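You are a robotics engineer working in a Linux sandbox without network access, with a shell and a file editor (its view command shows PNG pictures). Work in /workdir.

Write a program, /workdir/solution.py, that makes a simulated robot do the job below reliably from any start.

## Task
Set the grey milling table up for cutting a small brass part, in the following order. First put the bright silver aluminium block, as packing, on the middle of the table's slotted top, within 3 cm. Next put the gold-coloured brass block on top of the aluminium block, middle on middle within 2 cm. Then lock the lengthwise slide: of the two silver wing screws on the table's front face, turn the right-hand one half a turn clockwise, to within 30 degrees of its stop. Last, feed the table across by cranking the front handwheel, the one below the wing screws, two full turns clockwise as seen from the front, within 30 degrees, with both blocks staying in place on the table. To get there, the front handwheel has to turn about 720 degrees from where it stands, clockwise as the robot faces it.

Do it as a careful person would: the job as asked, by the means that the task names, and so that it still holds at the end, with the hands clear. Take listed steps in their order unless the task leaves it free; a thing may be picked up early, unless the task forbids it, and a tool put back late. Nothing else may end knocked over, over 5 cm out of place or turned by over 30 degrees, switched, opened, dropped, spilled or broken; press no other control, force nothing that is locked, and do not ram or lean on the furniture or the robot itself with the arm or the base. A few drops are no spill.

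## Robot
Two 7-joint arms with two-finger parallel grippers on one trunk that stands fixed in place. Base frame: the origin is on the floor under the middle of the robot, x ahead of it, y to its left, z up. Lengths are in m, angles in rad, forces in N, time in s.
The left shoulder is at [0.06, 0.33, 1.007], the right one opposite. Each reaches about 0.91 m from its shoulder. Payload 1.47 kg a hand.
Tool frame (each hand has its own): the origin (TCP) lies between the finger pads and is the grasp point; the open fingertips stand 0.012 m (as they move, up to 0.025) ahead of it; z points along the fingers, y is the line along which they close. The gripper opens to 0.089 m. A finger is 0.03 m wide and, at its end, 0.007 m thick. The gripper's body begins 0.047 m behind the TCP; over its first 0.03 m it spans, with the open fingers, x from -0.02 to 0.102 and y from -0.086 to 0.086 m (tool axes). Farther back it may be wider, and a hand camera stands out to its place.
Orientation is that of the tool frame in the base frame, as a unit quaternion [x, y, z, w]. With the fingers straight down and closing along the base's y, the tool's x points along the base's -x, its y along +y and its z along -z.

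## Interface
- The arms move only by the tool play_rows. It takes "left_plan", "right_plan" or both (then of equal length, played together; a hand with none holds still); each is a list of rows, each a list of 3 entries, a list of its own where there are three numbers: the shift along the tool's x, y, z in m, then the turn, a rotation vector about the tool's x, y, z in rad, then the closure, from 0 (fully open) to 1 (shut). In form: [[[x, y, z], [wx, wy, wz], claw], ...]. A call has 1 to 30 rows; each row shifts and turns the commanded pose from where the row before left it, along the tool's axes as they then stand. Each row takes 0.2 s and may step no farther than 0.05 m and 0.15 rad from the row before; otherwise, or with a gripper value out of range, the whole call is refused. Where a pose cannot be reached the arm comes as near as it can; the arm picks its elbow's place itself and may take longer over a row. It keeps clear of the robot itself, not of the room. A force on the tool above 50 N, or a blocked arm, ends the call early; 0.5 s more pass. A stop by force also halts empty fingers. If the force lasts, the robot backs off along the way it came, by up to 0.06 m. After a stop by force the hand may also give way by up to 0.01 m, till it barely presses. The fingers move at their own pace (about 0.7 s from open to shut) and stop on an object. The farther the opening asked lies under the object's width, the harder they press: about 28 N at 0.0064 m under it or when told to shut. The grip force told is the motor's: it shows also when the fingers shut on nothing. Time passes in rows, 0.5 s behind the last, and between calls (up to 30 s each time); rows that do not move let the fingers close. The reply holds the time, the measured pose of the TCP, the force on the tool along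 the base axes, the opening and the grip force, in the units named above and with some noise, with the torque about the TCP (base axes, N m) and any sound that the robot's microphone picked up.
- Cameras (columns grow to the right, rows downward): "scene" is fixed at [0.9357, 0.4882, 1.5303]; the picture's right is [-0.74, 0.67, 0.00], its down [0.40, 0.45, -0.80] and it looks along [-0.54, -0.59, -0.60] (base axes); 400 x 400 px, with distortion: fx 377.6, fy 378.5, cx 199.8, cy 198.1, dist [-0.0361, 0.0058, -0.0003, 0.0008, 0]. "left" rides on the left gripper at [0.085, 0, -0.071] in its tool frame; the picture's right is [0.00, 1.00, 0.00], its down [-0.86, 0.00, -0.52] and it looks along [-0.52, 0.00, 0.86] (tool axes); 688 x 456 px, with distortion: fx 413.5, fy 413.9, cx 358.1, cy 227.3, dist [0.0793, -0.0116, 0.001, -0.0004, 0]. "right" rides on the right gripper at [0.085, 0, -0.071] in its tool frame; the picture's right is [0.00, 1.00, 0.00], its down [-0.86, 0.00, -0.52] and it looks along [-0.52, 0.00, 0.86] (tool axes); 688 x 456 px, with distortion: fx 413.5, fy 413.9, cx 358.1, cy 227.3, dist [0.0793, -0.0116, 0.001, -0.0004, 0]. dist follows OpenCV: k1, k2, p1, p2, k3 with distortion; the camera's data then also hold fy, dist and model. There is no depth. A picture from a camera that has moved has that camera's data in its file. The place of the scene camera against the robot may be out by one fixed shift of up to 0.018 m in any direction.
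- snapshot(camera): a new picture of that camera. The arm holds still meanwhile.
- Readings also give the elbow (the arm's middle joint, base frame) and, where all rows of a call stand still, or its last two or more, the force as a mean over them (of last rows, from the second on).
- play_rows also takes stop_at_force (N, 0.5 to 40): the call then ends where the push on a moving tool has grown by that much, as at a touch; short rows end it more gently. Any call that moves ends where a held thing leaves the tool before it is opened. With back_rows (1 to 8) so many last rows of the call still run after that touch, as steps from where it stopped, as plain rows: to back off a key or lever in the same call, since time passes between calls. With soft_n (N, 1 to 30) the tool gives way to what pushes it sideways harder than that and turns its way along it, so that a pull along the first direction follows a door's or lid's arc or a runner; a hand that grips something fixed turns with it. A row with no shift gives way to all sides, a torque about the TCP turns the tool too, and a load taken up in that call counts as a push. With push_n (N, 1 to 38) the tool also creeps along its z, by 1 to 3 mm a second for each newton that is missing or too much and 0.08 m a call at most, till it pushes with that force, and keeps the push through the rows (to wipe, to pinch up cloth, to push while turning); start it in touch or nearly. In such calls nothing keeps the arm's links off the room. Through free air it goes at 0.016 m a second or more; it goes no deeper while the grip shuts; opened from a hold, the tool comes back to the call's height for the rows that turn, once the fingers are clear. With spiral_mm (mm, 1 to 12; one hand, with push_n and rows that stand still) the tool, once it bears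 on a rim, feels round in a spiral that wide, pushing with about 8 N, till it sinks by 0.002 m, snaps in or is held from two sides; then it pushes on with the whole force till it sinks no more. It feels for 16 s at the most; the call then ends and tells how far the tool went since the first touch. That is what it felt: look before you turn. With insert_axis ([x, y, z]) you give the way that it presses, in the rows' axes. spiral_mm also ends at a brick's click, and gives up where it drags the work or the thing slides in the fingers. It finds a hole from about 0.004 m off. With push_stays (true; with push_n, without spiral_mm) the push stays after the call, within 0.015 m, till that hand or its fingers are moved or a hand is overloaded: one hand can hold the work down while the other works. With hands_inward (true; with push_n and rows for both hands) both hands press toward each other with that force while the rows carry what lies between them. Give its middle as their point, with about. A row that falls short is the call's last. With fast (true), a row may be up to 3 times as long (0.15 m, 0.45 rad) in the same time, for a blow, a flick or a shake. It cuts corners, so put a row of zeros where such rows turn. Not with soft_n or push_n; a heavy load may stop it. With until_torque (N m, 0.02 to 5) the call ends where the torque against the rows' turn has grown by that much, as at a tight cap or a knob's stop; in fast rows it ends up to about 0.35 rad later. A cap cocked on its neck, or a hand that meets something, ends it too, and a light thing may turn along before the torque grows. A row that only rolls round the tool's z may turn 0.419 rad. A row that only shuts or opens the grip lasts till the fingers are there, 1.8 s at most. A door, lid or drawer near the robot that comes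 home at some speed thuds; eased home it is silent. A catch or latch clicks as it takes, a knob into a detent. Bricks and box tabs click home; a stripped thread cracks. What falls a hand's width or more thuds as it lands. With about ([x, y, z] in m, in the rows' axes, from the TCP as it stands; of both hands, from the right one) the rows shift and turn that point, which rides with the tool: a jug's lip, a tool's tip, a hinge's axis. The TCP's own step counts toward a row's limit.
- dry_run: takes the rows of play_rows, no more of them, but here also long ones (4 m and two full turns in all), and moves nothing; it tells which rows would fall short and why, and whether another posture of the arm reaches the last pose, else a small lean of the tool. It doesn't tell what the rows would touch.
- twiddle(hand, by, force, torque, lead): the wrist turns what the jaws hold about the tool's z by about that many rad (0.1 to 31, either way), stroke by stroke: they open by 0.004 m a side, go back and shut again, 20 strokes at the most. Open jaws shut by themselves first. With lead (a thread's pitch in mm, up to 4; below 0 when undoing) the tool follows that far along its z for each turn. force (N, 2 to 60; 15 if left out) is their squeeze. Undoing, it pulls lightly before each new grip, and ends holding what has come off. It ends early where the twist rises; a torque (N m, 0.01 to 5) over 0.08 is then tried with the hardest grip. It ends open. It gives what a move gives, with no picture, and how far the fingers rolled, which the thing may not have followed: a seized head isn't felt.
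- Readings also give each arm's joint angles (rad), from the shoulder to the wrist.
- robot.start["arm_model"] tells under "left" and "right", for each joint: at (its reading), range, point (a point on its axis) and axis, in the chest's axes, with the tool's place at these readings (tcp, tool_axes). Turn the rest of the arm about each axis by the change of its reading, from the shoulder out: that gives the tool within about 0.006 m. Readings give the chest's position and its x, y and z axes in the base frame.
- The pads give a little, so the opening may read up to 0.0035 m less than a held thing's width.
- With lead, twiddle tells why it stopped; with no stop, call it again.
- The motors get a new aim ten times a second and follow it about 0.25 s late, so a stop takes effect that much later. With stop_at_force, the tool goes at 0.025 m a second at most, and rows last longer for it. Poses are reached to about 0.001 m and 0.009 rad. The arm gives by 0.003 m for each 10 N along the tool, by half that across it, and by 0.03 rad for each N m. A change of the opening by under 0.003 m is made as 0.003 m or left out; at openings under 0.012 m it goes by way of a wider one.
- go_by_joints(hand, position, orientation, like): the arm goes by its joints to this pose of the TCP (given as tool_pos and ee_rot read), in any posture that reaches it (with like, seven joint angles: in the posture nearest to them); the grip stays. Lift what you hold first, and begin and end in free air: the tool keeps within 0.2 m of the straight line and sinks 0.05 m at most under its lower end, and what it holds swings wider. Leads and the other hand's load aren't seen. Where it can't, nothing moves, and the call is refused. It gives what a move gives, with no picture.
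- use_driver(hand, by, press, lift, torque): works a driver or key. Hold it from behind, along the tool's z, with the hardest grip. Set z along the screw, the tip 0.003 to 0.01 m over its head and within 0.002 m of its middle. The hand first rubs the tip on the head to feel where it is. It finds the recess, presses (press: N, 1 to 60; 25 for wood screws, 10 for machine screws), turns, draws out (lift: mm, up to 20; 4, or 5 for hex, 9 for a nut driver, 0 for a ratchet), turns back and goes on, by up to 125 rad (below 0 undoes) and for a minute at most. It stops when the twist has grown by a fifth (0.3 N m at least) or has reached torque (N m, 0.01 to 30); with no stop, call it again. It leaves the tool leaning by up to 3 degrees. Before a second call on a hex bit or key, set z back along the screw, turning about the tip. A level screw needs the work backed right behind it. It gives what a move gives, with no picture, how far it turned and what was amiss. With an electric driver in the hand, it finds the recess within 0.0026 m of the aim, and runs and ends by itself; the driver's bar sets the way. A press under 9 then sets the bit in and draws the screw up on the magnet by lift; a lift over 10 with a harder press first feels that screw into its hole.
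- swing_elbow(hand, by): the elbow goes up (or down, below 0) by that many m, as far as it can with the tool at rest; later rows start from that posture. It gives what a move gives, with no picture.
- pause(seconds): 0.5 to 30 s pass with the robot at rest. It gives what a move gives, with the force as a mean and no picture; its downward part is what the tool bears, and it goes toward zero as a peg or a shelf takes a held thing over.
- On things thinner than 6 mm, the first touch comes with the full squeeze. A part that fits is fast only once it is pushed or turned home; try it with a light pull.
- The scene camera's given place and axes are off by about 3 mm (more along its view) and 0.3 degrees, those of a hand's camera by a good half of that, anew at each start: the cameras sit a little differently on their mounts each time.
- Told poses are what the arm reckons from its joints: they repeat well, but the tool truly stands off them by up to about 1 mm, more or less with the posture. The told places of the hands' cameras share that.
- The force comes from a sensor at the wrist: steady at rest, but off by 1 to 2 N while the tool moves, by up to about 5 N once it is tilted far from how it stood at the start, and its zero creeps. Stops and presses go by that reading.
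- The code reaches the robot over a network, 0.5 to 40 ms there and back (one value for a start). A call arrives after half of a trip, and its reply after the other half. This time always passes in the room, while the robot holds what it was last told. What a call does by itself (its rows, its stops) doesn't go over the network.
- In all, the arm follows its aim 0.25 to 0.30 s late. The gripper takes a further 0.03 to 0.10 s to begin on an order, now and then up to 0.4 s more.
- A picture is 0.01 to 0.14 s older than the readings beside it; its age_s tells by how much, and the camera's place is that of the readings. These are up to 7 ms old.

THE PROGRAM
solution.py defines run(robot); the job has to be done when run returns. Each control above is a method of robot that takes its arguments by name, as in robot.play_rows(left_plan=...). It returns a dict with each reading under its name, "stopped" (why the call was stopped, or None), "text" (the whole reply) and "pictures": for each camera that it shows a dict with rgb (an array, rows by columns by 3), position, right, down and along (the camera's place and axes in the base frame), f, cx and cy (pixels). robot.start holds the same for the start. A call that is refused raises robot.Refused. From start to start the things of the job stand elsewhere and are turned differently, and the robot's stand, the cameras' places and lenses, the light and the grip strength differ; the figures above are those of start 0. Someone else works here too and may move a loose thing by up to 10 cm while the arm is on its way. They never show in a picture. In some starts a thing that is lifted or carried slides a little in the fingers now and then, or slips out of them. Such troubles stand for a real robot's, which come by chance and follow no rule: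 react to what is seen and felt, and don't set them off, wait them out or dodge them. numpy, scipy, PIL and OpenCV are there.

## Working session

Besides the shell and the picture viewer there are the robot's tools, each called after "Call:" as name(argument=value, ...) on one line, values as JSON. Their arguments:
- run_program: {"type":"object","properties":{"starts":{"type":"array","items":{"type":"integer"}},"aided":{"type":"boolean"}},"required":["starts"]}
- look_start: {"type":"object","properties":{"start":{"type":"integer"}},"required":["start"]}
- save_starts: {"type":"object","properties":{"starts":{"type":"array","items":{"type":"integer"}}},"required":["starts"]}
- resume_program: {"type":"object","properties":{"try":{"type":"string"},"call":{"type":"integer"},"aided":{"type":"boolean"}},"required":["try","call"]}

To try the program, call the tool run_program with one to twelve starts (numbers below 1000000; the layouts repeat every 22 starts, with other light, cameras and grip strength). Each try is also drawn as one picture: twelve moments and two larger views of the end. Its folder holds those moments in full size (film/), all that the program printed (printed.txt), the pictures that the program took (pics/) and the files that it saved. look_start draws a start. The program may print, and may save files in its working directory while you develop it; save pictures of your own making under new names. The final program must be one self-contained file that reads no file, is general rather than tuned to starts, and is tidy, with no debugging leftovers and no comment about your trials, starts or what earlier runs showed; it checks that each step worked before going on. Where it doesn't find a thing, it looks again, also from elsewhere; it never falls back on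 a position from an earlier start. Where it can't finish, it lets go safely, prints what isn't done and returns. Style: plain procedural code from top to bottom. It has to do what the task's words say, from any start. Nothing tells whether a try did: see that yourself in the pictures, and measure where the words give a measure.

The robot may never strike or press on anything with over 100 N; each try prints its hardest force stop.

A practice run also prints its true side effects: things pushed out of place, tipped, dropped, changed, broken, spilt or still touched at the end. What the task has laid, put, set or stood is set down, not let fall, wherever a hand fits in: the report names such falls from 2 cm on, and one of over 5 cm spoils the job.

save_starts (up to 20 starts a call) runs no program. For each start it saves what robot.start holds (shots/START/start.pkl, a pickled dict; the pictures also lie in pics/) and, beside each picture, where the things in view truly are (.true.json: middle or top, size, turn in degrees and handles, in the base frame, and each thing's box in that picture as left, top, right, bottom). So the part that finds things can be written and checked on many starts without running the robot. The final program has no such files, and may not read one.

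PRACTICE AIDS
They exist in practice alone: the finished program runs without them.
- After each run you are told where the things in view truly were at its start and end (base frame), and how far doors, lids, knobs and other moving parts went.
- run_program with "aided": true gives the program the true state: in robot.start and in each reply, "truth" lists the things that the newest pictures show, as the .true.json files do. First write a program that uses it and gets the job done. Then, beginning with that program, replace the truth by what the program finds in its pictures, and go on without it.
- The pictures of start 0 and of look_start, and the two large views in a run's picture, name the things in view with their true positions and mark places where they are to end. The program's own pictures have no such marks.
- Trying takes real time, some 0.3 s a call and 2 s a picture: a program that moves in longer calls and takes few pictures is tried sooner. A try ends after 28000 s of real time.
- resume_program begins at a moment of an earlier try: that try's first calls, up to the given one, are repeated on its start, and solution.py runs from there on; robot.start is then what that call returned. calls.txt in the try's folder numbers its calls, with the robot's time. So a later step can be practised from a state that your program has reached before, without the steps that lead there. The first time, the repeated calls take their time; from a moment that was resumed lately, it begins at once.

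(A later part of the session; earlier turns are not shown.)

```bash
cd /workdir; sed -n '/^44 /,$p' runs/013_start1/log.txt | cut -c1-170
```

```text
44 snap right {'alumin': [0.713, 0.046, 1.027], 'brass ': [0.714, 0.047, 1.055], 'right ': 0.0, 'front ': -0.1}
  > fit_machine  [0.7148, 0.047, 1.0097, 0.0126, -0.0001, 0.0002] [0.0001, 0.0014, 0.0027, -0.0032, -0.0011, -0.0035] 0.8851 (0.2s)
  > find_block ['brass'] brass [0.7135, 0.0469, 1.0522] yaw 30 h 0.025 sc 0.67 TRUE e[-0.5, -0.1, -2.8] tilt 0 (1.3s)
  > find_packing  aluminium [0.7148, 0.0472, 1.0247] yaw 28 h 0.03 sc 0.75 TRUE e[1.8, 1.2, -2.3] tilt 0 (2.4s)
45 t102.5 r 13 p [0.3787, -0.4496, 1.2282] F [0.2, 0.5, 0.5] Tx -0.04 w 0.0888 0.1 q [-0.6, -0.9, -0.0, 2.2, 0.4, 1.2, -0.6]  
46 t106.0 l 11 p [0.554, 0.0505, 1.1654] F [1.0, -0.3, -1.7] Tx 0.05 w 0.0888 0.1 q [-0.0, -0.1, 0.6, 1.8, -0.4, 0.9, 0.8]  
47 snap left {'alumin': [0.713, 0.046, 1.027], 'brass ': [0.714, 0.047, 1.055], 'right ': 0.0, 'front ': -0.1}
48 t108.2 l 7 p [0.5141, -0.0241, 1.0321] F [1.1, 0.4, -0.2] Tx 0.0 w 0.0888 0.1 q [0.4, 0.4, 0.8, 1.8, -1.3, 1.5, 1.2]  
49 snap left {'alumin': [0.713, 0.046, 1.027], 'brass ': [0.714, 0.047, 1.055], 'right ': 0.0, 'front ': -0.1}
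50 t111.0 l 7 p [0.4825, 0.0297, 1.0121] F [1.4, -0.5, -1.4] Tx 0.06 w 0.0888 0.0 q [0.2, -0.2, 0.7, 2.5, -1.8, 0.8, 2.4]  
51 snap left {'alumin': [0.713, 0.046, 1.027], 'brass ': [0.714, 0.047, 1.055], 'right ': 0.0, 'front ': -0.1}
  > fit_machine  [0.7153, 0.0471, 1.0123, 0.0509, 0.0, 0.0004] [0.0017, 0.0008, -0.0024, -0.0006, -0.0016, 0.002] 0.9024 (0.5s)
  > wing_angle  169.5 0.8516 (0.0s)
52 t114.1 l 6 p [0.5724, 0.0176, 1.0184] F [1.2, 0.1, -1.7] Tx 0.0 w 0.0436 0.1 q [0.1, 0.0, 0.5, 2.1, -1.1, 0.3, 1.6]  
53 t114.8 l 1 p [0.5727, 0.0177, 1.0175] F [1.1, -0.4, -1.7] Tx 0.03 w 0.0436 0.0 q [0.1, 0.0, 0.5, 2.1, -1.1, 0.3, 1.6]  
54 t117.0 l 8 p [0.5947, 0.0135, 0.9975] F [1.0, -0.5, -1.3] Tx 0.05 w 0.0436 0.2 q [0.1, 0.2, 0.5, 2.1, -1.3, 0.3, 1.7]  
55 t118.2 l 2 p [0.5945, 0.0125, 0.9978] F [1.3, -2.4, -0.9] Tx 0.03 w 0.0324 27.8 q [0.1, 0.2, 0.5, 2.1, -1.3, 0.3, 1.7]  
56 t123.7 l 25 p [0.5948, -0.0016, 0.9947] F [0.5, -0.6, -0.3] Tx -0.07 w 0.0324 27.9 q [0.4, 0.4, 0.5, 1.7, -1.3, 1.3, 1.2]  
57 t124.9 l 2 p [0.594, -0.0006, 0.9947] F [1.2, 0.5, -0.4] Tx -0.01 w 0.0392 0.0 q [0.4, 0.4, 0.5, 1.7, -1.3, 1.3, 1.2]  
58 t126.2 l 4 p [0.5607, -0.0194, 1.0186] F [1.2, 0.4, -1.0] Tx 0.03 w 0.0392 0.1 q [0.5, 0.4, 0.5, 1.7, -1.3, 1.3, 1.2]  
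59 t127.3 l 2 p [0.5147, -0.0246, 1.0359] F [1.1, 0.6, -0.7] Tx 0.01 w 0.0392 0.1 q [0.6, 0.3, 0.6, 1.8, -1.3, 1.5, 1.1]  
60 snap left {'alumin': [0.713, 0.046, 1.027], 'brass ': [0.714, 0.047, 1.055], 'right ': 49.9, 'front ': -0.1}
61 t129.3 l 7 p [0.4819, 0.0306, 1.0135] F [1.6, -0.5, -1.2] Tx 0.08 w 0.0392 0.1 q [0.4, -0.2, 0.5, 2.5, -1.9, 0.9, 2.4]  
62 snap left {'alumin': [0.713, 0.046, 1.027], 'brass ': [0.714, 0.047, 1.055], 'right ': 49.9, 'front ': -0.1}
  > wing_angle  45.0 0.8161 (0.0s)
  > fit_machine  [0.7153, 0.0472, 1.0121, 0.0122, -0.0001, 0.0003] [0.0017, 0.0008, -0.0024, -0.0006, -0.0016, 0.002] 0.9091 (0.2s)
63 t131.0 l 4 p [0.5722, 0.0129, 1.0077] F [1.5, -0.7, -1.5] Tx 0.06 w 0.0332 0.1 q [0.3, 0.1, 0.3, 2.1, -1.5, 0.4, 2.0]  
64 t131.8 l 1 p [0.5706, 0.0131, 1.0074] F [1.3, -0.3, -1.7] Tx 0.04 w 0.0332 0.0 q [0.3, 0.1, 0.3, 2.1, -1.5, 0.4, 2.0]  
65 t132.5 l 1 p [0.5716, 0.014, 1.0076] F [1.3, -0.6, -1.5] Tx 0.07 w 0.0332 0.1 q [0.3, 0.1, 0.3, 2.1, -1.5, 0.4, 2.0]  
66 t134.7 l 8 p [0.5955, 0.0123, 0.9896] F [1.4, -0.5, -1.7] Tx 0.06 w 0.0332 0.0 q [0.3, 0.2, 0.3, 2.1, -1.6, 0.4, 2.0]  
67 t136.0 l 2 p [0.5955, 0.0103, 0.9903] F [2.6, -3.1, -1.4] Tx 0.06 w 0.0116 27.7 q [0.3, 0.2, 0.3, 2.1, -1.6, 0.4, 2.0]  
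68 t141.6 l 25 p [0.5957, -0.0053, 0.9822] F [9.5, -12.4, 0.7] Tx -1.13 w 0.0132 27.7 q [0.7, 0.6, 0.3, 1.7, -1.7, 1.7, 0.8]  
69 t142.8 l 3 p [0.5953, -0.0036, 0.9843] F [7.7, -10.2, 0.2] Tx 0.03 w 0.0112 27.7 q [0.7, 0.6, 0.3, 1.7, -1.6, 1.6, 0.9]  
70 t144.3 l 2 p [0.596, -0.0034, 0.9848] F [2.0, 1.0, 2.5] Tx 0.06 w 0.018 0.0 q [0.7, 0.6, 0.3, 1.7, -1.6, 1.6, 0.9]  
71 t145.7 l 4 p [0.5583, -0.0228, 0.9895] F [1.3, 0.1, -0.1] Tx 0.01 w 0.0184 0.0 q [0.7, 0.6, 0.4, 1.7, -1.6, 1.7, 0.9]  
72 t147.3 l 5 p [0.5137, -0.0241, 1.0352] F [1.2, 0.4, -0.8] Tx 0.03 w 0.018 0.0 q [0.6, 0.3, 0.5, 1.8, -1.3, 1.4, 1.1]  
73 snap left {'alumin': [0.713, 0.046, 1.027], 'brass ': [0.713, 0.047, 1.055], 'right ': 164.9, 'front ': -0.1}
74 t149.2 l 7 p [0.4828, 0.0308, 1.0139] F [1.5, -0.4, -1.3] Tx 0.07 w 0.0184 0.0 q [0.5, -0.1, 0.4, 2.5, -1.9, 0.9, 2.4]  
75 snap left {'alumin': [0.713, 0.046, 1.027], 'brass ': [0.713, 0.047, 1.055], 'right ': 164.9, 'front ': -0.1}
  > wing_angle  157.5 0.7982 (0.0s)
  > fit_machine  [0.7149, 0.0472, 1.0121, 0.0376, 0.0, 0.0005] [0.0017, 0.0008, -0.0024, -0.0006, -0.0016, 0.002] 0.8819 (0.2s)
76 t151.5 l 7 p [0.4297, 0.0602, 1.0614] F [0.8, 0.0, -1.6] Tx 0.02 w 0.0888 0.1 q [0.7, -0.4, 0.0, 2.3, -0.4, 0.9, 1.0]  
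77 snap left {'alumin': [0.713, 0.046, 1.027], 'brass ': [0.713, 0.047, 1.055], 'right ': 164.9, 'front ': -0.1}
78 t153.3 l 6 p [0.3744, 0.0621, 0.9966] F [1.6, -0.4, -1.2] Tx 0.07 w 0.0888 0.0 q [0.4, -0.6, 0.6, 2.7, -1.4, 0.6, 2.1]  
79 snap left {'alumin': [0.713, 0.046, 1.027], 'brass ': [0.713, 0.047, 1.055], 'right ': 164.9, 'front ': -0.1}
  > crank_angle  339.0 0.7724 (0.0s)
80 t154.9 l 5 p [0.4591, 0.0923, 0.9661] F [1.2, -0.4, -1.7] Tx 0.06 w 0.036 0.1 q [0.3, -0.3, 0.3, 2.6, -1.2, 0.4, 1.7]  
81 t155.7 l 1 p [0.4597, 0.093, 0.9671] F [1.3, 0.0, -1.5] Tx 0.02 w 0.036 0.0 q [0.3, -0.3, 0.3, 2.6, -1.2, 0.4, 1.7]  
82 t158.1 l 9 p [0.4901, 0.0928, 0.94] F [1.1, -0.1, -1.7] Tx 0.04 w 0.036 0.2 q [0.3, -0.2, 0.3, 2.5, -1.4, 0.4, 1.8]  
83 t159.4 l 2 p [0.4901, 0.0918, 0.9402] F [1.2, -3.1, -1.6] Tx 0.04 w 0.016 28.0 q [0.3, -0.2, 0.3, 2.5, -1.4, 0.4, 1.8]  
84 t162.8 l 14 p [0.4903, 0.0582, 0.9846] F [-0.7, 3.2, -3.3] Tx 0.02 w 0.016 27.9 q [0.3, -0.2, 0.3, 2.4, -1.2, 0.5, 1.6]  
85 t166.1 l 14 p [0.4899, 0.0342, 0.9341] F [0.5, -0.9, 1.3] Tx 0.06 w 0.016 28.0 q [0.3, -0.0, 0.4, 2.4, -1.4, 0.5, 1.9]  
86 t169.5 l 14 p [0.4901, 0.091, 0.9384] F [3.9, -4.7, -3.1] Tx -0.01 w 0.016 28.5 q [0.3, -0.1, 0.3, 2.5, -1.4, 0.4, 1.8]  
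87 t172.8 l 14 p [0.4903, 0.0577, 0.9846] F [-0.4, 2.8, -3.3] Tx 0.06 w 0.016 28.2 q [0.3, -0.2, 0.3, 2.4, -1.2, 0.5, 1.6]  
88 t176.2 l 14 p [0.4898, 0.0332, 0.9358] F [-0.1, -0.2, 1.4] Tx 0.06 w 0.016 27.9 q [0.3, -0.0, 0.4, 2.4, -1.4, 0.5, 1.9]  
89 t179.6 l 14 p [0.4899, 0.0913, 0.9391] F [1.6, -3.4, -3.7] Tx 0.02 w 0.016 27.9 q [0.3, -0.2, 0.3, 2.5, -1.4, 0.4, 1.8]  
90 t180.7 l 2 p [0.4901, 0.0927, 0.9402] F [1.2, -0.2, -1.7] Tx 0.04 w 0.0356 0.1 q [0.3, -0.2, 0.3, 2.5, -1.4, 0.4, 1.8]  
91 t182.3 l 5 p [0.4386, 0.0935, 0.9868] F [1.0, -0.4, -1.4] Tx 0.05 w 0.0356 0.1 q [0.4, -0.4, 0.2, 2.6, -1.1, 0.4, 1.5]  
  > wind  720.0 (0.1s)
92 t183.4 l 3 p [0.4296, 0.0613, 1.061] F [0.6, 0.2, -1.0] Tx -0.01 w 0.0888 0.1 q [0.7, -0.4, 0.1, 2.3, -0.4, 0.9, 1.0]  
93 snap left {'alumin': [0.719, 0.046, 1.027], 'brass ': [0.719, 0.047, 1.055], 'right ': 164.9, 'front ': 718.2}
94 t185.2 l 6 p [0.3737, 0.0615, 0.9968] F [1.9, -0.4, -1.3] Tx 0.06 w 0.0888 0.1 q [0.4, -0.6, 0.6, 2.7, -1.4, 0.6, 2.1]  
95 snap left {'alumin': [0.719, 0.046, 1.027], 'brass ': [0.719, 0.047, 1.055], 'right ': 164.9, 'front ': 718.2}
  > crank_angle  337.0 0.7737 (0.0s)
96 t188.6 l 14 p [0.381, 0.4193, 1.2296] F [1.2, -0.3, -1.7] Tx 0.05 w 0.0888 0.0 q [0.8, -1.2, -0.4, 2.2, -0.7, 1.4, 0.4]  
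97 t192.2 r 14 p [0.5894, 0.0373, 1.17] F [-0.3, 0.2, 0.5] Tx 0.0 w 0.0888 0.1 q [-1.2, -0.7, 1.5, 1.7, 0.5, 0.7, 0.3]  
98 snap right {'alumin': [0.719, 0.046, 1.027], 'brass ': [0.719, 0.047, 1.055], 'right ': 164.9, 'front ': 718.2}
99 t194.2 r 7 p [0.6105, -0.0511, 1.1114] F [0.0, 0.1, 0.6] Tx -0.05 w 0.0888 0.0 q [-0.4, -0.1, 0.9, 2.1, 1.4, 0.2, -1.5]  
100 snap right {'alumin': [0.719, 0.046, 1.027], 'brass ': [0.719, 0.047, 1.055], 'right ': 164.9, 'front ': 718.2}
  > fit_machine  [0.7205, 0.0473, 1.0097, -0.0671, -0.006, 0.0002] [0.0001, 0.0014, 0.0027, -0.0032, -0.0011, -0.0035] 0.8904 (0.1s)
  > find_block ['brass'] brass [0.719, 0.0471, 1.0522] yaw 30 h 0.025 sc 0.66 TRUE e[-0.0, 0.1, -2.8] tilt 0 (0.7s)
  > find_packing  aluminium [0.7205, 0.0473, 1.0247] yaw 28 h 0.03 sc 0.74 TRUE e[1.5, 1.3, -2.3] tilt 0 (1.4s)
101 t199.4 r 13 p [0.3808, -0.4508, 1.2313] F [0.1, -0.2, 0.2] Tx 0.03 w 0.0888 0.0 q [-0.8, -0.9, 0.1, 2.2, 0.6, 1.3, -0.8]  
```

View /workdir/runs/013_start1/film.png

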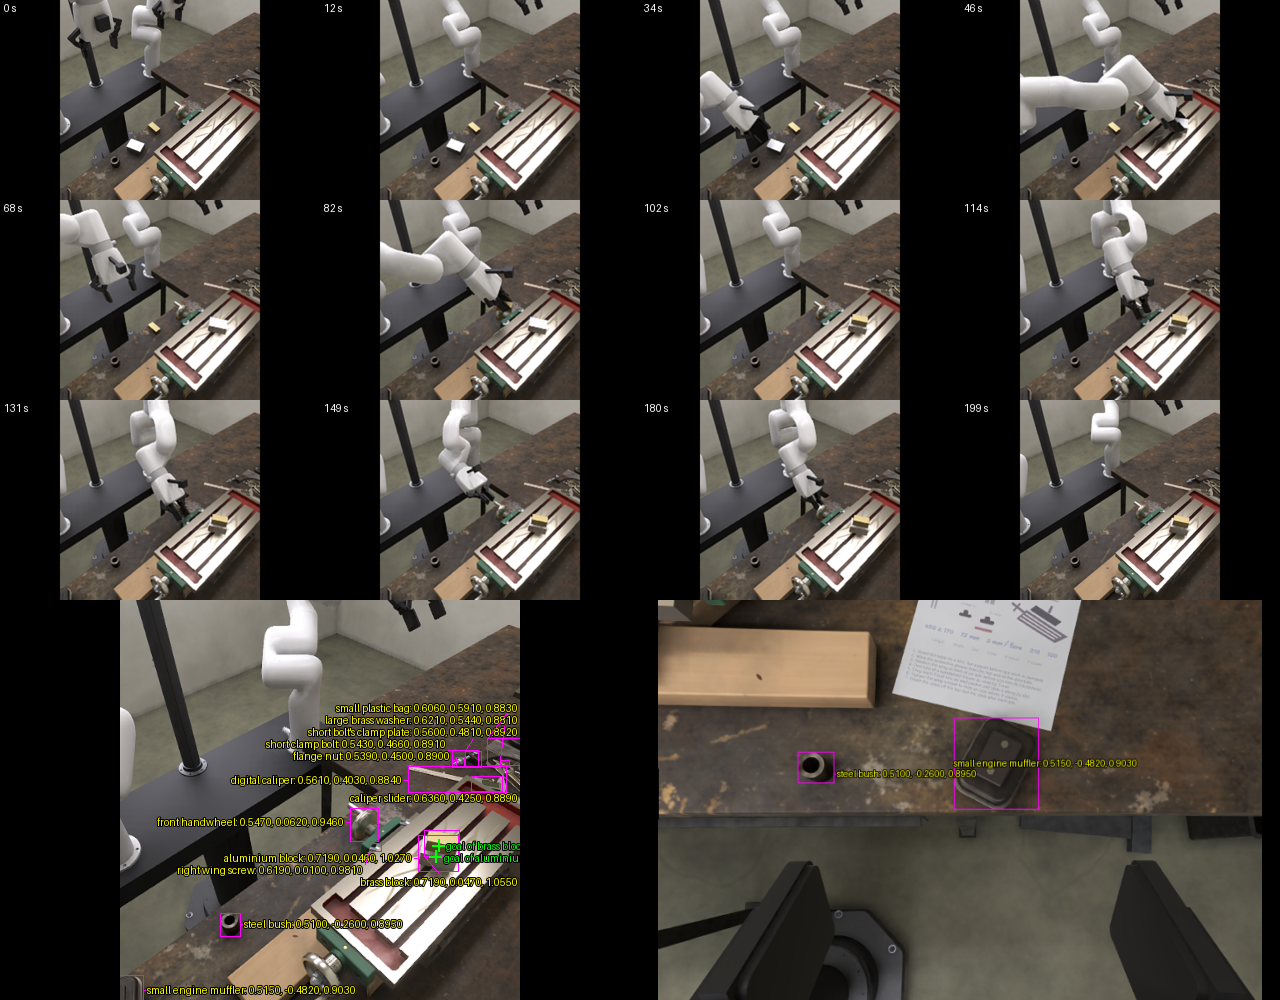

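Call:
run_program(starts=[2,4,5,17,7,9], aided=true)

```text
start 2: the program ran to its end; ended at 200 s after 98 calls; force stops 0; side effects: none; picture: runs/014_start2/film.png
truly, at the start (base frame, m): aluminium block middle [0.498, -0.114, 0.895], turned 104.0 degrees; slotted table top top [0.715, 0.097, 1.012], turned -90.0 degrees; brass block middle [0.49, -0.004, 0.892], turned -90.0 degrees; right wing screw middle [0.614, 0.059, 0.981], turned to 0.0 degrees (shut 0.0, open 180.0); front handwheel middle [0.547, 0.111, 0.946], turned to -0.1 degrees (shut 0.0, open 360.0); steel bush middle [0.51, -0.21, 0.895], turned -90.0 degrees; front handwheel grip middle [0.504, 0.142, 0.934], turned to 0.0 degrees (shut 0.0, open 360.0); left wing screw middle [0.614, 0.15, 0.981], turned to 0.0 degrees (shut 0.0, open 180.0); end handwheel middle [0.715, -0.178, 0.989], turned to 0.0 degrees (shut 0.0, open 360.0); long board middle [0.638, 0.054, 0.897], turned -90.0 degrees; end handwheel grip middle [0.733, -0.221, 0.962], turned to -0.0 degrees (shut 0.0, open 360.0)
truly, at the end (base frame, m): aluminium block middle [0.72, 0.098, 1.027], turned 123.0 degrees; brass block middle [0.719, 0.099, 1.055], turned -57.0 degrees; right wing screw middle [0.619, 0.06, 0.981], turned to 164.4 degrees (shut 0.0, open 180.0); front handwheel middle [0.547, 0.112, 0.946], turned to 722.4 degrees (shut 0.0, open 360.0); small engine muffler middle [0.515, -0.432, 0.903], turned -118.0 degrees; short clamp bolt middle [0.542, 0.516, 0.891], turned 77.0 degrees; digital caliper middle [0.561, 0.453, 0.884], turned -156.0 degrees; flange nut middle [0.62, 0.398, 0.895], turned -70.0 degrees; long bolt's clamp plate middle [0.629, 0.401, 0.897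], slid to 0.0325 (shut 0.0, open 0.076); long clamp bolt middle [0.627, 0.4, 0.896], turned -70.0 degrees; front handwheel grip middle [0.504, 0.143, 0.935], turned to 722.9 degrees (shut 0.0, open 360.0); steel bush middle [0.51, -0.21, 0.895], turned -90.0 degrees; left wing screw middle [0.619, 0.15, 0.981], turned to 0.0 degrees (shut 0.0, open 180.0)
truly, parts that move: right wing screw turns from 0 (shut) to 180 (open) degrees: 0 at the start, 0 to 164.4 on the way, 164.4 at the end; front handwheel turns from 0 (shut) to 360 (open) degrees: -0.1 at the start, -0.1 to 722.4 on the way, 722.4 at the end; front handwheel grip turns from 0 (shut) to 360 (open) degrees: 0 at the start, 0 to 722.9 on the way, 722.9 at the end; left wing screw turns from 0 (shut) to 180 (open) degrees: 0 at the start, 0 to 0 on the way, 0 at the end; end handwheel turns from 0 (shut) to 360 (open) degrees: 0 at the start, 0 to 0.1 on the way, 0.1 at the end; end handwheel grip turns from 0 (shut) to 360 (open) degrees: -0 at the start, -0 to -0 on the way, -0 at the end; short bolt's clamp plate slides from 0 (shut) to 66 (open) mm: 11 at the start, 11 to 11 on the way, 11 at the end; long bolt's clamp plate slides from 0 (shut) to 76 (open) mm: 31.5 at the start, 31.5 to 32.5 on the way, 32.5 at the end
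Blocks stacked: aluminium 1 mm off the table's middle, brass 2 mm off the aluminium's.
Right wing screw turned by 168 degrees.
Front wheel turned by 723 degrees.
Blocks stacked: aluminium 1 mm off the table's middle, brass 2 mm off the aluminium's.

start 4: the program ran to its end; ended at 190 s after 99 calls; force stops 0; side effects: none; picture: runs/014_start4/film.png
truly, at the start (base frame, m): aluminium block middle [0.51, -0.2, 0.895], turned -90.0 degrees; slotted table top top [0.715, -0.003, 1.012], turned -90.0 degrees; brass block middle [0.493, -0.115, 0.892], turned -90.0 degrees; right wing screw middle [0.613, -0.041, 0.981], turned to 0.0 degrees (shut 0.0, open 180.0); front handwheel middle [0.547, 0.011, 0.946], turned to -0.1 degrees (shut 0.0, open 360.0); front handwheel grip middle [0.504, 0.042, 0.934], turned to 0.0 degrees (shut 0.0, open 360.0); left wing screw middle [0.614, 0.05, 0.981], turned to 0.0 degrees (shut 0.0, open 180.0); slotted table middle [0.715, -0.011, 0.995], slid to -0.0 (shut -0.095, open 0.115); saddle middle [0.714, 0.005, 0.966], slid to -0.0 (shut -0.025, open 0.075); long board middle [0.637, -0.046, 0.897], turned -90.0 degrees; cross slide table middle [0.693, 0.005, 0.94], turned -90.0 degrees; nylon offcut middle [0.531, 0.342, 0.881], turned -65.0 degrees
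truly, at the end (base frame, m): aluminium block middle [0.721, -0.004, 1.027], turned -64.0 degrees; slotted table top top [0.72, -0.002, 1.012], turned -90.0 degrees; brass block middle [0.721, -0.004, 1.055], turned -63.0 degrees; right wing screw middle [0.619, -0.04, 0.981], turned to 163.6 degrees (shut 0.0, open 180.0); front handwheel middle [0.547, 0.012, 0.946], turned to 719.9 degrees (shut 0.0, open 360.0); small engine muffler middle [0.515, -0.532, 0.903], turned -118.0 degrees; flange nut middle [0.539, 0.4, 0.89], turned 77.0 degrees; short clamp bolt middle [0.543, 0.416, 0.891], turned 77.0 degrees; short bolt's clamp plate middle [0.56, 0.431, 0.892], slid to 0.011 (shut 0.0, open 0.066); steel bush middle [0.51, -0.31, 0.895], turned -90.0 degrees; digital caliper middle [0.561, 0.353, 0.884], turned -156.0 degrees; small plastic bag middle [0.606, 0.541, 0.883]; caliper slider middle [0.636, 0.375, 0.889], slid to 0.0 (shut 0.0, open 0.15); large brass washer middle [0.621, 0.494, 0.881], turned -90.0 degrees; long bolt's clamp plate middle [0.629, 0.301, 0.897], slid to 0.0326 (shut 0.0, open 0.076); long clamp bolt middle [0.627, 0.3, 0.896], turned -70.0 degrees
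truly, parts that move: right wing screw turns from 0 (shut) to 180 (open) degrees: 0 at the start, 0 to 163.6 on the way, 163.6 at the end; front handwheel turns from 0 (shut) to 360 (open) degrees: -0.1 at the start, -0.1 to 719.9 on the way, 719.9 at the end; front handwheel grip turns from 0 (shut) to 360 (open) degrees: 0 at the start, 0 to 722.4 on the way, 722.4 at the end; left wing screw turns from 0 (shut) to 180 (open) degrees: 0 at the start, 0 to 0 on the way, 0 at the end; slotted table slides from -95 (shut) to 115 (open) mm: -0 at the start, -0 to -0 on the way, -0 at the end; saddle slides from -25 (shut) to 75 (open) mm: -0 at the start, -0 to 6 on the way, 6 at the end; short bolt's clamp plate slides from 0 (shut) to 66 (open) mm: 11 at the start, 11 to 11 on the way, 11 at the end; caliper zero key slides from 0 (shut) to 1 (open) mm: -0 at the start, -0 to -0 on the way, -0 at the end
Blocks stacked: aluminium 1 mm off the table's middle, brass 0 mm off the aluminium's.
Right wing screw turned by 165 degrees.
Front wheel turned by 720 degrees.
Blocks stacked: aluminium 1 mm off the table's middle, brass 2 mm off the aluminium's.

start 5: the program ran to its end; ended at 481 s after 193 calls; force stops 0; side effects: none; picture: runs/014_start5/film.png
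truly, at the start (base frame, m): aluminium block middle [0.56, -0.15, 0.895], turned -90.0 degrees; slotted table top top [0.765, 0.047, 1.012], turned -90.0 degrees; brass block middle [0.577, -0.04, 0.892], turned -90.0 degrees; right wing screw middle [0.664, 0.009, 0.981], turned to 0.0 degrees (shut 0.0, open 180.0); front handwheel middle [0.597, 0.061, 0.946], turned to -0.1 degrees (shut 0.0, open 360.0); front handwheel grip middle [0.554, 0.092, 0.934], turned to 0.0 degrees (shut 0.0, open 360.0); steel bush middle [0.56, -0.26, 0.895], turned -90.0 degrees; left wing screw middle [0.664, 0.1, 0.981], turned to 0.0 degrees (shut 0.0, open 180.0)
truly, at the end (base frame, m): aluminium block middle [0.765, 0.048, 1.027], turned -62.0 degrees; slotted table top top [0.765, 0.047, 1.012], turned -90.0 degrees; brass block middle [0.766, 0.048, 1.055], turned -62.0 degrees; right wing screw middle [0.664, 0.009, 0.981], turned to 0.0 degrees (shut 0.0, open 180.0); front handwheel middle [0.597, 0.061, 0.946], turned to -0.1 degrees (shut 0.0, open 360.0); slotted table middle [0.765, 0.039, 0.995], slid to -0.0 (shut -0.095, open 0.115); saddle middle [0.764, 0.056, 0.966], slid to -0.0 (shut -0.025, open 0.075); left wing screw middle [0.664, 0.1, 0.981], turned to 0.0 degrees (shut 0.0, open 180.0); cross slide table middle [0.743, 0.055, 0.94], turned -90.0 degrees; long board middle [0.688, 0.004, 0.897], turned -90.0 degrees; mitred board middle [0.776, 0.082, 0.897], turned -90.0 degrees; front handwheel grip middle [0.554, 0.092, 0.934], turned to 0.0 degrees (shut 0.0, open 360.0); end handwheel middle [0.765, -0.228, 0.989], turned to 0.0 degrees (shut 0.0, open 360.0); flange nut middle [0.589, 0.45, 0.89], turned 77.0 degrees; nylon offcut middle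 [0.581, 0.392, 0.881], turned -65.0 degrees; end handwheel grip middle [0.783, -0.271, 0.962], turned to -0.0 degrees (shut 0.0, open 360.0)
truly, parts that move: right wing screw turns from 0 (shut) to 180 (open) degrees: 0 at the start, 0 to 0 on the way, 0 at the end; front handwheel turns from 0 (shut) to 360 (open) degrees: -0.1 at the start, -0.1 to -0.1 on the way, -0.1 at the end; front handwheel grip turns from 0 (shut) to 360 (open) degrees: 0 at the start, 0 to 0 on the way, 0 at the end; left wing screw turns from 0 (shut) to 180 (open) degrees: 0 at the start, 0 to 0 on the way, 0 at the end; short bolt's clamp plate slides from 0 (shut) to 66 (open) mm: 11 at the start, 11 to 11 on the way, 11 at the end; end handwheel turns from 0 (shut) to 360 (open) degrees: 0 at the start, 0 to 0 on the way, 0 at the end; slotted table slides from -95 (shut) to 115 (open) mm: -0 at the start, -0 to -0 on the way, -0 at the end; saddle slides from -25 (shut) to 75 (open) mm: -0 at the start, -0 to -0 on the way, -0 at the end
Stopped: the blocks could not be stacked. Not done: stack the blocks, lock the slide, feed the table across, check the blocks.

start 17: the program ran to its end; ended at 50 s after 21 calls; force stops 0; side effects: alu block is still touched; picture: runs/014_start17/film.png
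truly, at the start (base frame, m): aluminium block middle [0.551, -0.098, 0.895], turned -60.0 degrees; slotted table top top [0.765, 0.097, 1.012], turned -90.0 degrees; brass block middle [0.554, -0.021, 0.892], turned -90.0 degrees; right wing screw middle [0.664, 0.059, 0.981], turned to 0.0 degrees (shut 0.0, open 180.0); front handwheel middle [0.597, 0.111, 0.946], turned to -0.1 degrees (shut 0.0, open 360.0); steel bush middle [0.56, -0.21, 0.895], turned -90.0 degrees; front handwheel grip middle [0.554, 0.142, 0.934], turned to 0.0 degrees (shut 0.0, open 360.0)
truly, at the end (base frame, m): aluminium block middle [0.634, -0.007, 1.093], turned -86.0 degrees; slotted table top top [0.765, 0.097, 1.012], turned -90.0 degrees; brass block middle [0.554, -0.021, 0.892], turned -90.0 degrees; right wing screw middle [0.664, 0.059, 0.981], turned to 0.0 degrees (shut 0.0, open 180.0); front handwheel middle [0.597, 0.111, 0.946], turned to -0.1 degrees (shut 0.0, open 360.0); slotted table middle [0.765, 0.089, 0.995], slid to -0.0 (shut -0.095, open 0.115); left wing screw middle [0.664, 0.15, 0.981], turned to 0.0 degrees (shut 0.0, open 180.0); saddle middle [0.764, 0.106, 0.966], slid to -0.0 (shut -0.025, open 0.075); long board middle [0.688, 0.054, 0.897], turned -90.0 degrees; cross slide table middle [0.743, 0.105, 0.94], turned -90.0 degrees; end handwheel middle [0.765, -0.178, 0.989], turned to 0.0 degrees (shut 0.0, open 360.0); front handwheel grip middle [0.554, 0.142, 0.934], turned to 0.0 degrees (shut 0.0, open 360.0); end handwheel grip middle [0.783, -0.221, 0.962], turned to -0.0 degrees (shut 0.0, open 360.0); mitred board middle [0.776, 0.132, 0.897], turned -90.0 degrees; steel bush middle [0.56, -0.21, 0.895], turned -90.0 degrees; wide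 bench drawer middle [0.691, -0.118, 0.768], slid to 0.0 (shut 0.0, open 0.3)
truly, parts that move: right wing screw turns from 0 (shut) to 180 (open) degrees: 0 at the start, 0 to 0 on the way, 0 at the end; front handwheel turns from 0 (shut) to 360 (open) degrees: -0.1 at the start, -0.1 to -0.1 on the way, -0.1 at the end; front handwheel grip turns from 0 (shut) to 360 (open) degrees: 0 at the start, 0 to 0 on the way, 0 at the end; short bolt's clamp plate slides from 0 (shut) to 66 (open) mm: 11 at the start, 11 to 11 on the way, 11 at the end; long bolt's clamp plate slides from 0 (shut) to 76 (open) mm: 31.5 at the start, 31.5 to 31.5 on the way, 31.5 at the end; end handwheel turns from 0 (shut) to 360 (open) degrees: 0 at the start, 0 to 0 on the way, 0 at the end; left wing screw turns from 0 (shut) to 180 (open) degrees: 0 at the start, 0 to 0 on the way, 0 at the end; slotted table slides from -95 (shut) to 115 (open) mm: -0 at the start, -0 to -0 on the way, -0 at the end
Stopped: a block could not be carried to its place. Not done: stack the blocks, lock the slide, feed the table across, check the blocks.

start 7: the program ran to its end; ended at 193 s after 100 calls; force stops 0; side effects: none; picture: runs/014_start7/film.png
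truly, at the start (base frame, m): aluminium block middle [0.504, -0.087, 0.895], turned -101.0 degrees; slotted table top top [0.715, 0.097, 1.012], turned -90.0 degrees; brass block middle [0.524, -0.015, 0.892], turned -90.0 degrees; right wing screw middle [0.614, 0.059, 0.981], turned to 0.0 degrees (shut 0.0, open 180.0); front handwheel middle [0.547, 0.111, 0.946], turned to -0.1 degrees (shut 0.0, open 360.0); front handwheel grip middle [0.504, 0.142, 0.934], turned to 0.0 degrees (shut 0.0, open 360.0); steel bush middle [0.51, -0.21, 0.895], turned -90.0 degrees; left wing screw middle [0.614, 0.15, 0.981], turned to 0.0 degrees (shut 0.0, open 180.0); end handwheel middle [0.715, -0.178, 0.989], turned to 0.0 degrees (shut 0.0, open 360.0); long board middle [0.638, 0.054, 0.897], turned -90.0 degrees; slotted table middle [0.715, 0.089, 0.995], slid to -0.0 (shut -0.095, open 0.115)
truly, at the end (base frame, m): aluminium block middle [0.722, 0.098, 1.027], turned -56.0 degrees; slotted table top top [0.72, 0.098, 1.012], turned -90.0 degrees; brass block middle [0.723, 0.097, 1.054], turned -57.0 degrees; right wing screw middle [0.619, 0.06, 0.981], turned to 165.0 degrees (shut 0.0, open 180.0); front handwheel middle [0.547, 0.112, 0.946], turned to 719.7 degrees (shut 0.0, open 360.0); small engine muffler middle [0.515, -0.432, 0.903], turned -118.0 degrees; short clamp bolt middle [0.543, 0.516, 0.891], turned 77.0 degrees; digital caliper middle [0.561, 0.453, 0.884], turned -156.0 degrees; flange nut middle [0.62, 0.398, 0.895], turned -70.0 degrees; long bolt's clamp plate middle [0.629, 0.401, 0.897], slid to 0.0325 (shut 0.0, open 0.076); long clamp bolt middle [0.627, 0.4, 0.896], turned -70.0 degrees; front handwheel grip middle [0.504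, 0.142, 0.934], turned to 722.4 degrees (shut 0.0, open 360.0); steel bush middle [0.51, -0.21, 0.895], turned -90.0 degrees; left wing screw middle [0.619, 0.15, 0.981], turned to 0.0 degrees (shut 0.0, open 180.0)
truly, parts that move: right wing screw turns from 0 (shut) to 180 (open) degrees: 0 at the start, 0 to 165 on the way, 165 at the end; front handwheel turns from 0 (shut) to 360 (open) degrees: -0.1 at the start, -0.1 to 719.7 on the way, 719.7 at the end; front handwheel grip turns from 0 (shut) to 360 (open) degrees: 0 at the start, 0 to 722.4 on the way, 722.4 at the end; left wing screw turns from 0 (shut) to 180 (open) degrees: 0 at the start, 0 to 0 on the way, 0 at the end; end handwheel turns from 0 (shut) to 360 (open) degrees: 0 at the start, 0 to 0.1 on the way, 0.1 at the end; slotted table slides from -95 (shut) to 115 (open) mm: -0 at the start, -0 to -0 on the way, -0 at the end; short bolt's clamp plate slides from 0 (shut) to 66 (open) mm: 11 at the start, 11 to 11 on the way, 11 at the end; long bolt's clamp plate slides from 0 (shut) to 76 (open) mm: 31.5 at the start, 31.5 to 32.5 on the way, 32.5 at the end
Blocks stacked: aluminium 3 mm off the table's middle, brass 1 mm off the aluminium's.
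Right wing screw turned by 160 degrees.
Front wheel turned by 718 degrees.
Blocks stacked: aluminium 3 mm off the table's middle, brass 2 mm off the aluminium's.

start 9: the program ran to its end; ended at 186 s after 97 calls; force stops 0; side effects: none; picture: runs/014_start9/film.png
truly, at the start (base frame, m): aluminium block middle [0.501, -0.148, 0.895], turned -170.0 degrees; slotted table top top [0.715, 0.047, 1.012], turned -90.0 degrees; brass block middle [0.51, -0.06, 0.892], turned -90.0 degrees; right wing screw middle [0.614, 0.009, 0.981], turned to 0.0 degrees (shut 0.0, open 180.0); front handwheel middle [0.547, 0.061, 0.946], turned to -0.1 degrees (shut 0.0, open 360.0); front handwheel grip middle [0.504, 0.092, 0.934], turned to 0.0 degrees (shut 0.0, open 360.0); left wing screw middle [0.614, 0.1, 0.981], turned to 0.0 degrees (shut 0.0, open 180.0); slotted table middle [0.715, 0.039, 0.995], slid to -0.0 (shut -0.095, open 0.115); steel bush middle [0.51, -0.26, 0.895], turned -90.0 degrees
truly, at the end (base frame, m): aluminium block middle [0.719, 0.044, 1.027], turned -151.0 degrees; slotted table top top [0.721, 0.048, 1.012], turned -90.0 degrees; brass block middle [0.719, 0.043, 1.054], turned -61.0 degrees; right wing screw middle [0.619, 0.01, 0.981], turned to 165.7 degrees (shut 0.0, open 180.0); front handwheel middle [0.547, 0.062, 0.946], turned to 719.5 degrees (shut 0.0, open 360.0); small engine muffler middle [0.515, -0.482, 0.903], turned -118.0 degrees; digital caliper middle [0.561, 0.403, 0.884], turned -156.0 degrees; steel bush middle [0.51, -0.26, 0.895], turned -90.0 degrees; flange nut middle [0.62, 0.348, 0.895], turned -70.0 degrees; long bolt's clamp plate middle [0.629, 0.351, 0.897], slid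 to 0.0325 (shut 0.0, open 0.076); long clamp bolt middle [0.627, 0.35, 0.896], turned -70.0 degrees; thread tape spool middle [0.8, 0.534, 1.175], turned -90.0 degrees
truly, parts that move: right wing screw turns from 0 (shut) to 180 (open) degrees: 0 at the start, 0 to 165.7 on the way, 165.7 at the end; front handwheel turns from 0 (shut) to 360 (open) degrees: -0.1 at the start, -0.1 to 719.5 on the way, 719.5 at the end; front handwheel grip turns from 0 (shut) to 360 (open) degrees: 0 at the start, -0.4 to 719.8 on the way, 719.8 at the end; left wing screw turns from 0 (shut) to 180 (open) degrees: 0 at the start, 0 to 0 on the way, 0 at the end; slotted table slides from -95 (shut) to 115 (open) mm: -0 at the start, -0 to -0 on the way, -0 at the end; short bolt's clamp plate slides from 0 (shut) to 66 (open) mm: 11 at the start, 11 to 11 on the way, 11 at the end; long bolt's clamp plate slides from 0 (shut) to 76 (open) mm: 31.5 at the start, 31.5 to 32.5 on the way, 32.5 at the end; caliper slider slides from 0 (shut) to 150 (open) mm: 0 at the start, 0 to 0 on the way, 0 at the end
Blocks stacked: aluminium 2 mm off the table's middle, brass 1 mm off the aluminium's.
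Right wing screw turned by 166 degrees.
Front wheel turned by 719 degrees.
Blocks stacked: aluminium 3 mm off the table's middle, brass 2 mm off the aluminium's.
```

```bash
cd /workdir; sed -n '/^9 /,$p' runs/014_start17/log.txt | cut -c1-230; echo; sed -n '/^22 /,/^62 /p' runs/014_start5/log.txt | grep -v "^[0-9]* snap" | cut -c1-150
```

```text
9 t27.4 r 10 p [0.4708, -0.0851, 1.102] F [0.7, -0.7, -1.3] Tx 0.08 w 0.0887 0.0 q [-1.9, 0.4, 2.7, 2.2, -0.8, 1.0, 1.2]  
10 snap right {'alumin': [0.551, -0.098, 0.895], 'brass ': [0.554, -0.021, 0.892], 'right ': 0.0, 'front ': -0.1}
11 t29.4 r 7 p [0.4227, -0.1752, 1.0819] F [0.3, 0.3, -2.1] Tx 0.09 w 0.0887 0.0 q [-2.0, 1.1, 2.4, 2.7, -1.1, 0.6, 0.7]  
12 snap right {'alumin': [0.551, -0.098, 0.895], 'brass ': [0.554, -0.021, 0.892], 'right ': 0.0, 'front ': -0.1}
  > find_block ['brass'] brass [0.5524, -0.0222, 0.8904] yaw 0 h 0.025 sc 0.76 TRUE e[-1.6, -1.2, -1.6] tilt 0 (1.0s)
  > find_block ['aluminium'] aluminium [0.5505, -0.0997, 0.8929] yaw 30 h 0.03 sc 0.87 TRUE e[-0.5, -1.7, -2.1] tilt 0 (1.2s)
  > choose_grasp  {'yaw': '29.532', 'width': '0.04', 'shift': '0.0', 'opening': '0.062'} (0.0s)
13 t33.8 r 8 p [0.4997, -0.1301, 0.9629] F [0.8, -0.6, -1.6] Tx 0.13 w 0.0619 0.1 q [-1.8, 0.4, 2.0, 2.5, -1.4, 0.1, 1.0]  
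14 snap right {'alumin': [0.551, -0.098, 0.895], 'brass ': [0.554, -0.021, 0.892], 'right ': 0.0, 'front ': -0.1}
  > refine aluminium [0.55, -0.0995, 0.8929] yaw 30 h 0.03 sc 0.85 TRUE e[-1.0, -1.5, -2.1] tilt 0 share 1.00
  > choose_grasp  {'yaw': '30.132', 'width': '0.04', 'shift': '0.0', 'opening': '0.062'} (0.0s)
15 t37.4 r 15 p [0.5449, -0.1018, 0.9101] F [0.5, -0.3, -1.4] Tx 0.1 w 0.0619 0.0 q [-2.0, -0.2, 2.2, 2.4, -1.1, -0.4, 1.0]  
16 t38.8 r 2 p [0.5448, -0.1017, 0.9101] F [0.3, 0.2, -0.7] Tx 0.03 w 0.04 28.7 q [-2.0, -0.2, 2.2, 2.4, -1.1, -0.4, 1.0]  
  > pick_up  {'yaw': '30.132', 'width': '0.04', 'shift': '0.0', 'opening': '0.062', 'origin': '[0.55, -0.0995, 0.8779]'} (0.1s)
17 t42.6 r 20 p [0.6688, 0.0116, 1.0795] F [0.4, -0.3, -3.5] Tx 0.11 w 0.04 27.9 q [-2.4, -1.0, 1.9, 0.5, -1.9, -1.2, 2.8]  ['right hand out of reach, approached as far as the arm can: row 15 (row 15: the arm is stretched; short b
18 t45.5 r 30 p [0.6682, 0.0118, 1.0423] F [0.1, -0.4, -1.5] Tx 0.08 w 0.04 28.2 q [-2.2, -0.9, 1.9, 0.9, -1.8, -1.0, 2.6] stopped in row 12 (right hand): the force on the tool changed by as much as was asked; the commanded pose n
19 t46.6 r 2 p [0.6679, 0.0119, 1.0421] F [-1.2, -0.2, -2.9] Tx 0.09 w 0.0491 1.7 q [-2.2, -0.9, 1.9, 0.9, -1.8, -1.0, 2.6]  
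20 t48.5 r 4 p [0.6415, -0.0048, 1.0742] F [0.0, -0.3, -3.4] Tx 0.12 w 0.0491 27.6 q [-2.1, -0.8, 1.8, 1.1, -1.9, -1.0, 2.5]  
21 t50.0 r 6 p [0.6412, -0.0052, 1.1347] F [0.4, -0.5, -3.2] Tx 0.11 w 0.0491 27.6 q [-2.5, -0.9, 1.8, 0.4, -1.8, -1.3, 2.8]  ['right hand out of reach, approached as far as the arm can: row 4 (row 4: the arm is stretched; short b

22 t49.6 r 5 p [0.6317, 0.0386, 1.1742] F [-0.1, 0.2, 0.1] Tx -0.04 w 0.0884 0.1 q [-0.2, 0.4, 1.1, 1.5, -1.1, 1.0, 1.1]  
24 t51.7 r 7 p [0.6502, -0.0493, 1.1137] F [0.0, 0.0, -0.2] Tx -0.03 w 0.0884 0.2 q [-0.9, 0.6, 1.4, 2.0, -1.1, 0.1, 0.5]  
  > fit_machine  [0.7627, 0.0468, 1.0127, -0.2064, 0.0001, -0.0003] [-0.0003, 0.0006, -0.0016, -0.001, -0.003, -0.0009] 0.8968 (0.1s)
  > find_block ['brass'] None (6.4s)
  > find_block ['aluminium'] aluminium [0.763, 0.0468, 1.0277] yaw 27 h 0.03 sc 0.79 TRUE e[-2.0, -1.2, 0.7] tilt 0 (1.0s)
26 t61.6 r 9 p [0.469, -0.1334, 1.1035] F [-0.1, 0.3, 0.0] Tx -0.05 w 0.0884 0.1 q [-1.8, 0.6, 2.5, 2.2, -0.9, 1.1, 1.2]  
28 t63.6 r 7 p [0.4221, -0.2229, 1.0851] F [-0.1, 0.0, -0.2] Tx -0.01 w 0.0884 0.2 q [-1.9, 1.4, 2.4, 2.7, -1.2, 0.9, 0.6]  
  > find_block ['brass'] brass [0.5759, -0.0407, 0.8932] yaw 0 h 0.025 sc 0.74 TRUE e[-1.1, -0.7, 1.2] tilt 0 (0.9s)
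  > choose_grasp  {'yaw': '90.468', 'width': '0.05', 'shift': '-0.008', 'opening': '0.072'} (0.0s)
30 t67.9 r 14 p [0.5756, -0.1068, 0.9648] F [0.0, 0.2, -0.1] Tx -0.02 w 0.0723 0.1 q [-1.0, 1.5, 1.8, 1.9, -1.0, 1.1, -0.7]  
  > refine brass [0.5769, -0.0417, 0.8932] yaw 0 h 0.025 sc 0.79 TRUE e[-0.1, -1.7, 1.2] tilt 0 share 0.40
  > find_block ['brass'] brass [0.657, -0.1119, 0.9282] yaw 145 h 0.025 sc 0.62 TRUE e[80.0, -71.9, 36.2] tilt 0 (0.6s)
  > choose_grasp  {'yaw': '-35.068', 'width': '0.025', 'shift': '-0.008', 'opening': '0.035'} (0.0s)
32 t74.3 r 25 p [0.6022, -0.0729, 1.0021] F [0.0, 0.0, -0.2] Tx -0.04 w 0.0343 0.0 q [-0.2, 0.5, 1.1, 1.8, -1.3, 1.3, 1.9]  
  > refine brass [0.6585, -0.1129, 0.9282] yaw 146 h 0.025 sc 0.31 TRUE e[81.5, -72.9, 36.2] tilt 0 share 0.89
  > find_block ['brass'] brass [0.5746, -0.0377, 0.8932] yaw 170 h 0.025 sc 0.79 TRUE e[-2.4, 2.3, 1.2] tilt 0 (0.3s)
  > choose_grasp  {'yaw': '80.332', 'width': '0.05', 'shift': '-0.008', 'opening': '0.072'} (0.0s)
34 t80.1 r 24 p [0.5634, -0.1033, 0.9652] F [0.3, 0.3, 0.2] Tx -0.06 w 0.0723 0.1 q [-1.1, 1.4, 1.7, 2.1, -1.0, 0.9, -0.5]  
  > refine brass [0.5773, -0.04, 0.8932] yaw 167 h 0.025 sc 0.56 TRUE e[0.3, 0.0, 1.2] tilt 0 share 0.57
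  > find_block ['brass'] brass [0.5834, -0.047, 0.9057] yaw 176 h 0.05 sc 0.48 TRUE e[6.4, -7.0, 13.7] tilt 0 (1.4s)
  > choose_grasp  {'yaw': '86.268', 'width': '0.025', 'shift': '-0.008', 'opening': '0.047'} (0.0s)
36 t83.9 r 9 p [0.5789, -0.1138, 0.9658] F [0.1, -0.1, -0.2] Tx 0.01 w 0.0475 0.1 q [-1.0, 1.5, 1.7, 1.9, -0.9, 1.0, -0.7]  
  > refine brass [0.5857, -0.049, 0.9057] yaw 182 h 0.05 sc 0.46 TRUE e[8.7, -9.0, 13.7] tilt 0 share 0.72
  > find_block ['brass'] None (1.5s)
  > pick_up  None (4.1s)
38 t89.5 r 16 p [0.6319, 0.0392, 1.1744] F [0.1, 0.2, -0.1] Tx -0.03 w 0.0888 0.1 q [-0.2, 0.5, 1.2, 1.4, -1.2, 1.1, 1.2]  
40 t91.5 r 7 p [0.6499, -0.0488, 1.1132] F [0.2, 0.1, -0.2] Tx -0.02 w 0.0888 0.1 q [-0.9, 0.8, 1.5, 1.9, -1.3, 0.2, 0.6]  
  > fit_machine  [0.7627, 0.0471, 1.0125, -0.1776, 0.0, -0.0005] [-0.0003, 0.0006, -0.0016, -0.001, -0.003, -0.0009] 0.8861 (0.2s)
  > find_block ['brass'] None (7.5s)
  > find_block ['aluminium'] aluminium [0.7629, 0.0467, 1.0275] yaw 28 h 0.03 sc 0.78 TRUE e[-2.1, -1.3, 0.5] tilt 0 (0.9s)
42 t102.0 r 9 p [0.4687, -0.1327, 1.1036] F [-0.1, 0.2, -0.2] Tx -0.04 w 0.0888 0.0 q [-1.6, 0.6, 2.5, 2.2, -1.0, 1.2, 1.3]  
44 t104.1 r 7 p [0.4215, -0.2227, 1.0847] F [-0.2, 0.2, 0.4] Tx -0.06 w 0.0888 0.0 q [-1.9, 1.5, 2.4, 2.7, -1.3, 1.0, 0.6]  
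  > find_block ['brass'] brass [0.576, -0.0403, 0.893] yaw 1 h 0.025 sc 0.74 TRUE e[-1.0, -0.3, 1.0] tilt 0 (0.9s)
  > choose_grasp  {'yaw': '90.9', 'width': '0.05', 'shift': '-0.008', 'opening': '0.072'} (0.0s)
46 t108.5 r 14 p [0.5771, -0.1069, 0.9648] F [0.1, 0.0, 0.9] Tx -0.09 w 0.0716 0.0 q [-1.0, 1.6, 1.8, 1.9, -1.0, 1.2, -0.7]  
  > refine brass [0.5765, -0.042, 0.893] yaw -0 h 0.025 sc 0.78 TRUE e[-0.5, -2.0, 1.0] tilt 0 share 0.55
  > find_block ['brass'] brass [0.6608, -0.1118, 0.928] yaw 133 h 0.025 sc 0.57 TRUE e[83.8, -71.8, 36.0] tilt 0 (1.4s)
  > choose_grasp  {'yaw': '43.132', 'width': '0.05', 'shift': '-0.008', 'opening': '0.06'} (0.0s)
48 t113.6 r 15 p [0.6129, -0.1571, 1.0] F [-0.3, 0.5, -0.2] Tx -0.05 w 0.0597 0.2 q [-1.2, 1.2, 1.7, 2.1, -1.4, 0.8, 0.3]  
  > refine brass [0.6603, -0.1141, 0.928] yaw 132 h 0.025 sc 0.29 TRUE e[83.3, -74.1, 36.0] tilt 0 share 0.90
  > find_block ['brass'] brass [0.5758, -0.0408, 0.893] yaw 0 h 0.025 sc 0.76 TRUE e[-1.2, -0.8, 1.0] tilt 0 (0.4s)
  > choose_grasp  {'yaw': '90.432', 'width': '0.05', 'shift': '-0.008', 'opening': '0.072'} (0.0s)
50 t117.8 r 15 p [0.5758, -0.107, 0.965] F [0.0, 0.0, 0.0] Tx -0.02 w 0.0716 0.1 q [-1.0, 1.6, 1.8, 1.9, -1.0, 1.2, -0.7]  
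  > refine brass [0.5766, -0.0416, 0.893] yaw -0 h 0.025 sc 0.78 TRUE e[-0.4, -1.6, 1.0] tilt 0 share 0.49
  > find_block ['brass'] brass [0.6505, -0.1071, 0.928] yaw 146 h 0.025 sc 0.55 TRUE e[73.5, -67.1, 36.0] tilt 0 (1.5s)
  > choose_grasp  {'yaw': '-33.7', 'width': '0.025', 'shift': '-0.008', 'opening': '0.035'} (0.0s)
52 t125.1 r 25 p [0.5945, -0.0696, 1.0008] F [0.2, 0.0, -0.1] Tx -0.02 w 0.0347 0.0 q [-0.3, 0.5, 1.2, 1.8, -1.3, 1.4, 1.9]  
  > refine brass [0.6565, -0.1064, 0.928] yaw 142 h 0.025 sc 0.33 TRUE e[79.5, -66.4, 36.0] tilt 0 share 0.83
  > find_block ['brass'] brass [0.5793, -0.0391, 0.893] yaw 24 h 0.025 sc 0.60 TRUE e[2.3, 0.9, 1.0] tilt 0 (2.0s)
  > choose_grasp  {'yaw': '23.668', 'width': '0.025', 'shift': '0.0', 'opening': '0.035'} (0.0s)
  > pick_up  None (5.6s)
54 t129.6 r 9 p [0.6319, 0.0402, 1.1742] F [0.1, 0.4, -0.2] Tx -0.05 w 0.0884 0.0 q [-0.2, 0.6, 1.4, 1.4, -1.3, 1.2, 1.2]  
56 t131.6 r 7 p [0.6509, -0.0492, 1.1132] F [0.1, 0.2, -0.1] Tx -0.03 w 0.0884 0.0 q [-0.9, 0.9, 1.6, 1.9, -1.5, 0.4, 0.7]  
  > fit_machine  [0.7626, 0.0469, 1.0128, -0.1908, 0.0001, -0.0003] [-0.0003, 0.0006, -0.0016, -0.001, -0.003, -0.0009] 0.9005 (0.1s)
  > find_block ['brass'] None (7.8s)
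  > find_block ['aluminium'] aluminium [0.7626, 0.0467, 1.0278] yaw 27 h 0.03 sc 0.80 TRUE e[-2.4, -1.3, 0.8] tilt 0 (1.1s)
58 t142.2 r 9 p [0.4688, -0.133, 1.1057] F [-0.1, 0.1, -0.5] Tx -0.03 w 0.0884 0.1 q [-1.5, 0.7, 2.4, 2.2, -1.0, 1.2, 1.3]  
60 t144.3 r 7 p [0.4211, -0.222, 1.0842] F [0.0, 0.4, 0.0] Tx -0.06 w 0.0884 0.0 q [-1.8, 1.5, 2.3, 2.7, -1.3, 1.1, 0.6]  
  > find_block ['brass'] brass [0.5756, -0.0406, 0.8933] yaw 0 h 0.025 sc 0.73 TRUE e[-1.4, -0.6, 1.3] tilt 0 (1.5s)
  > choose_grasp  {'yaw': '90.432', 'width': '0.05', 'shift': '-0.008', 'opening': '0.072'} (0.0s)
62 t149.2 r 14 p [0.5768, -0.1073, 0.9653] F [0.3, 0.1, 0.0] Tx -0.02 w 0.0723 0.1 q [-1.0, 1.6, 1.8, 1.9, -1.1, 1.2, -0.7]  
```

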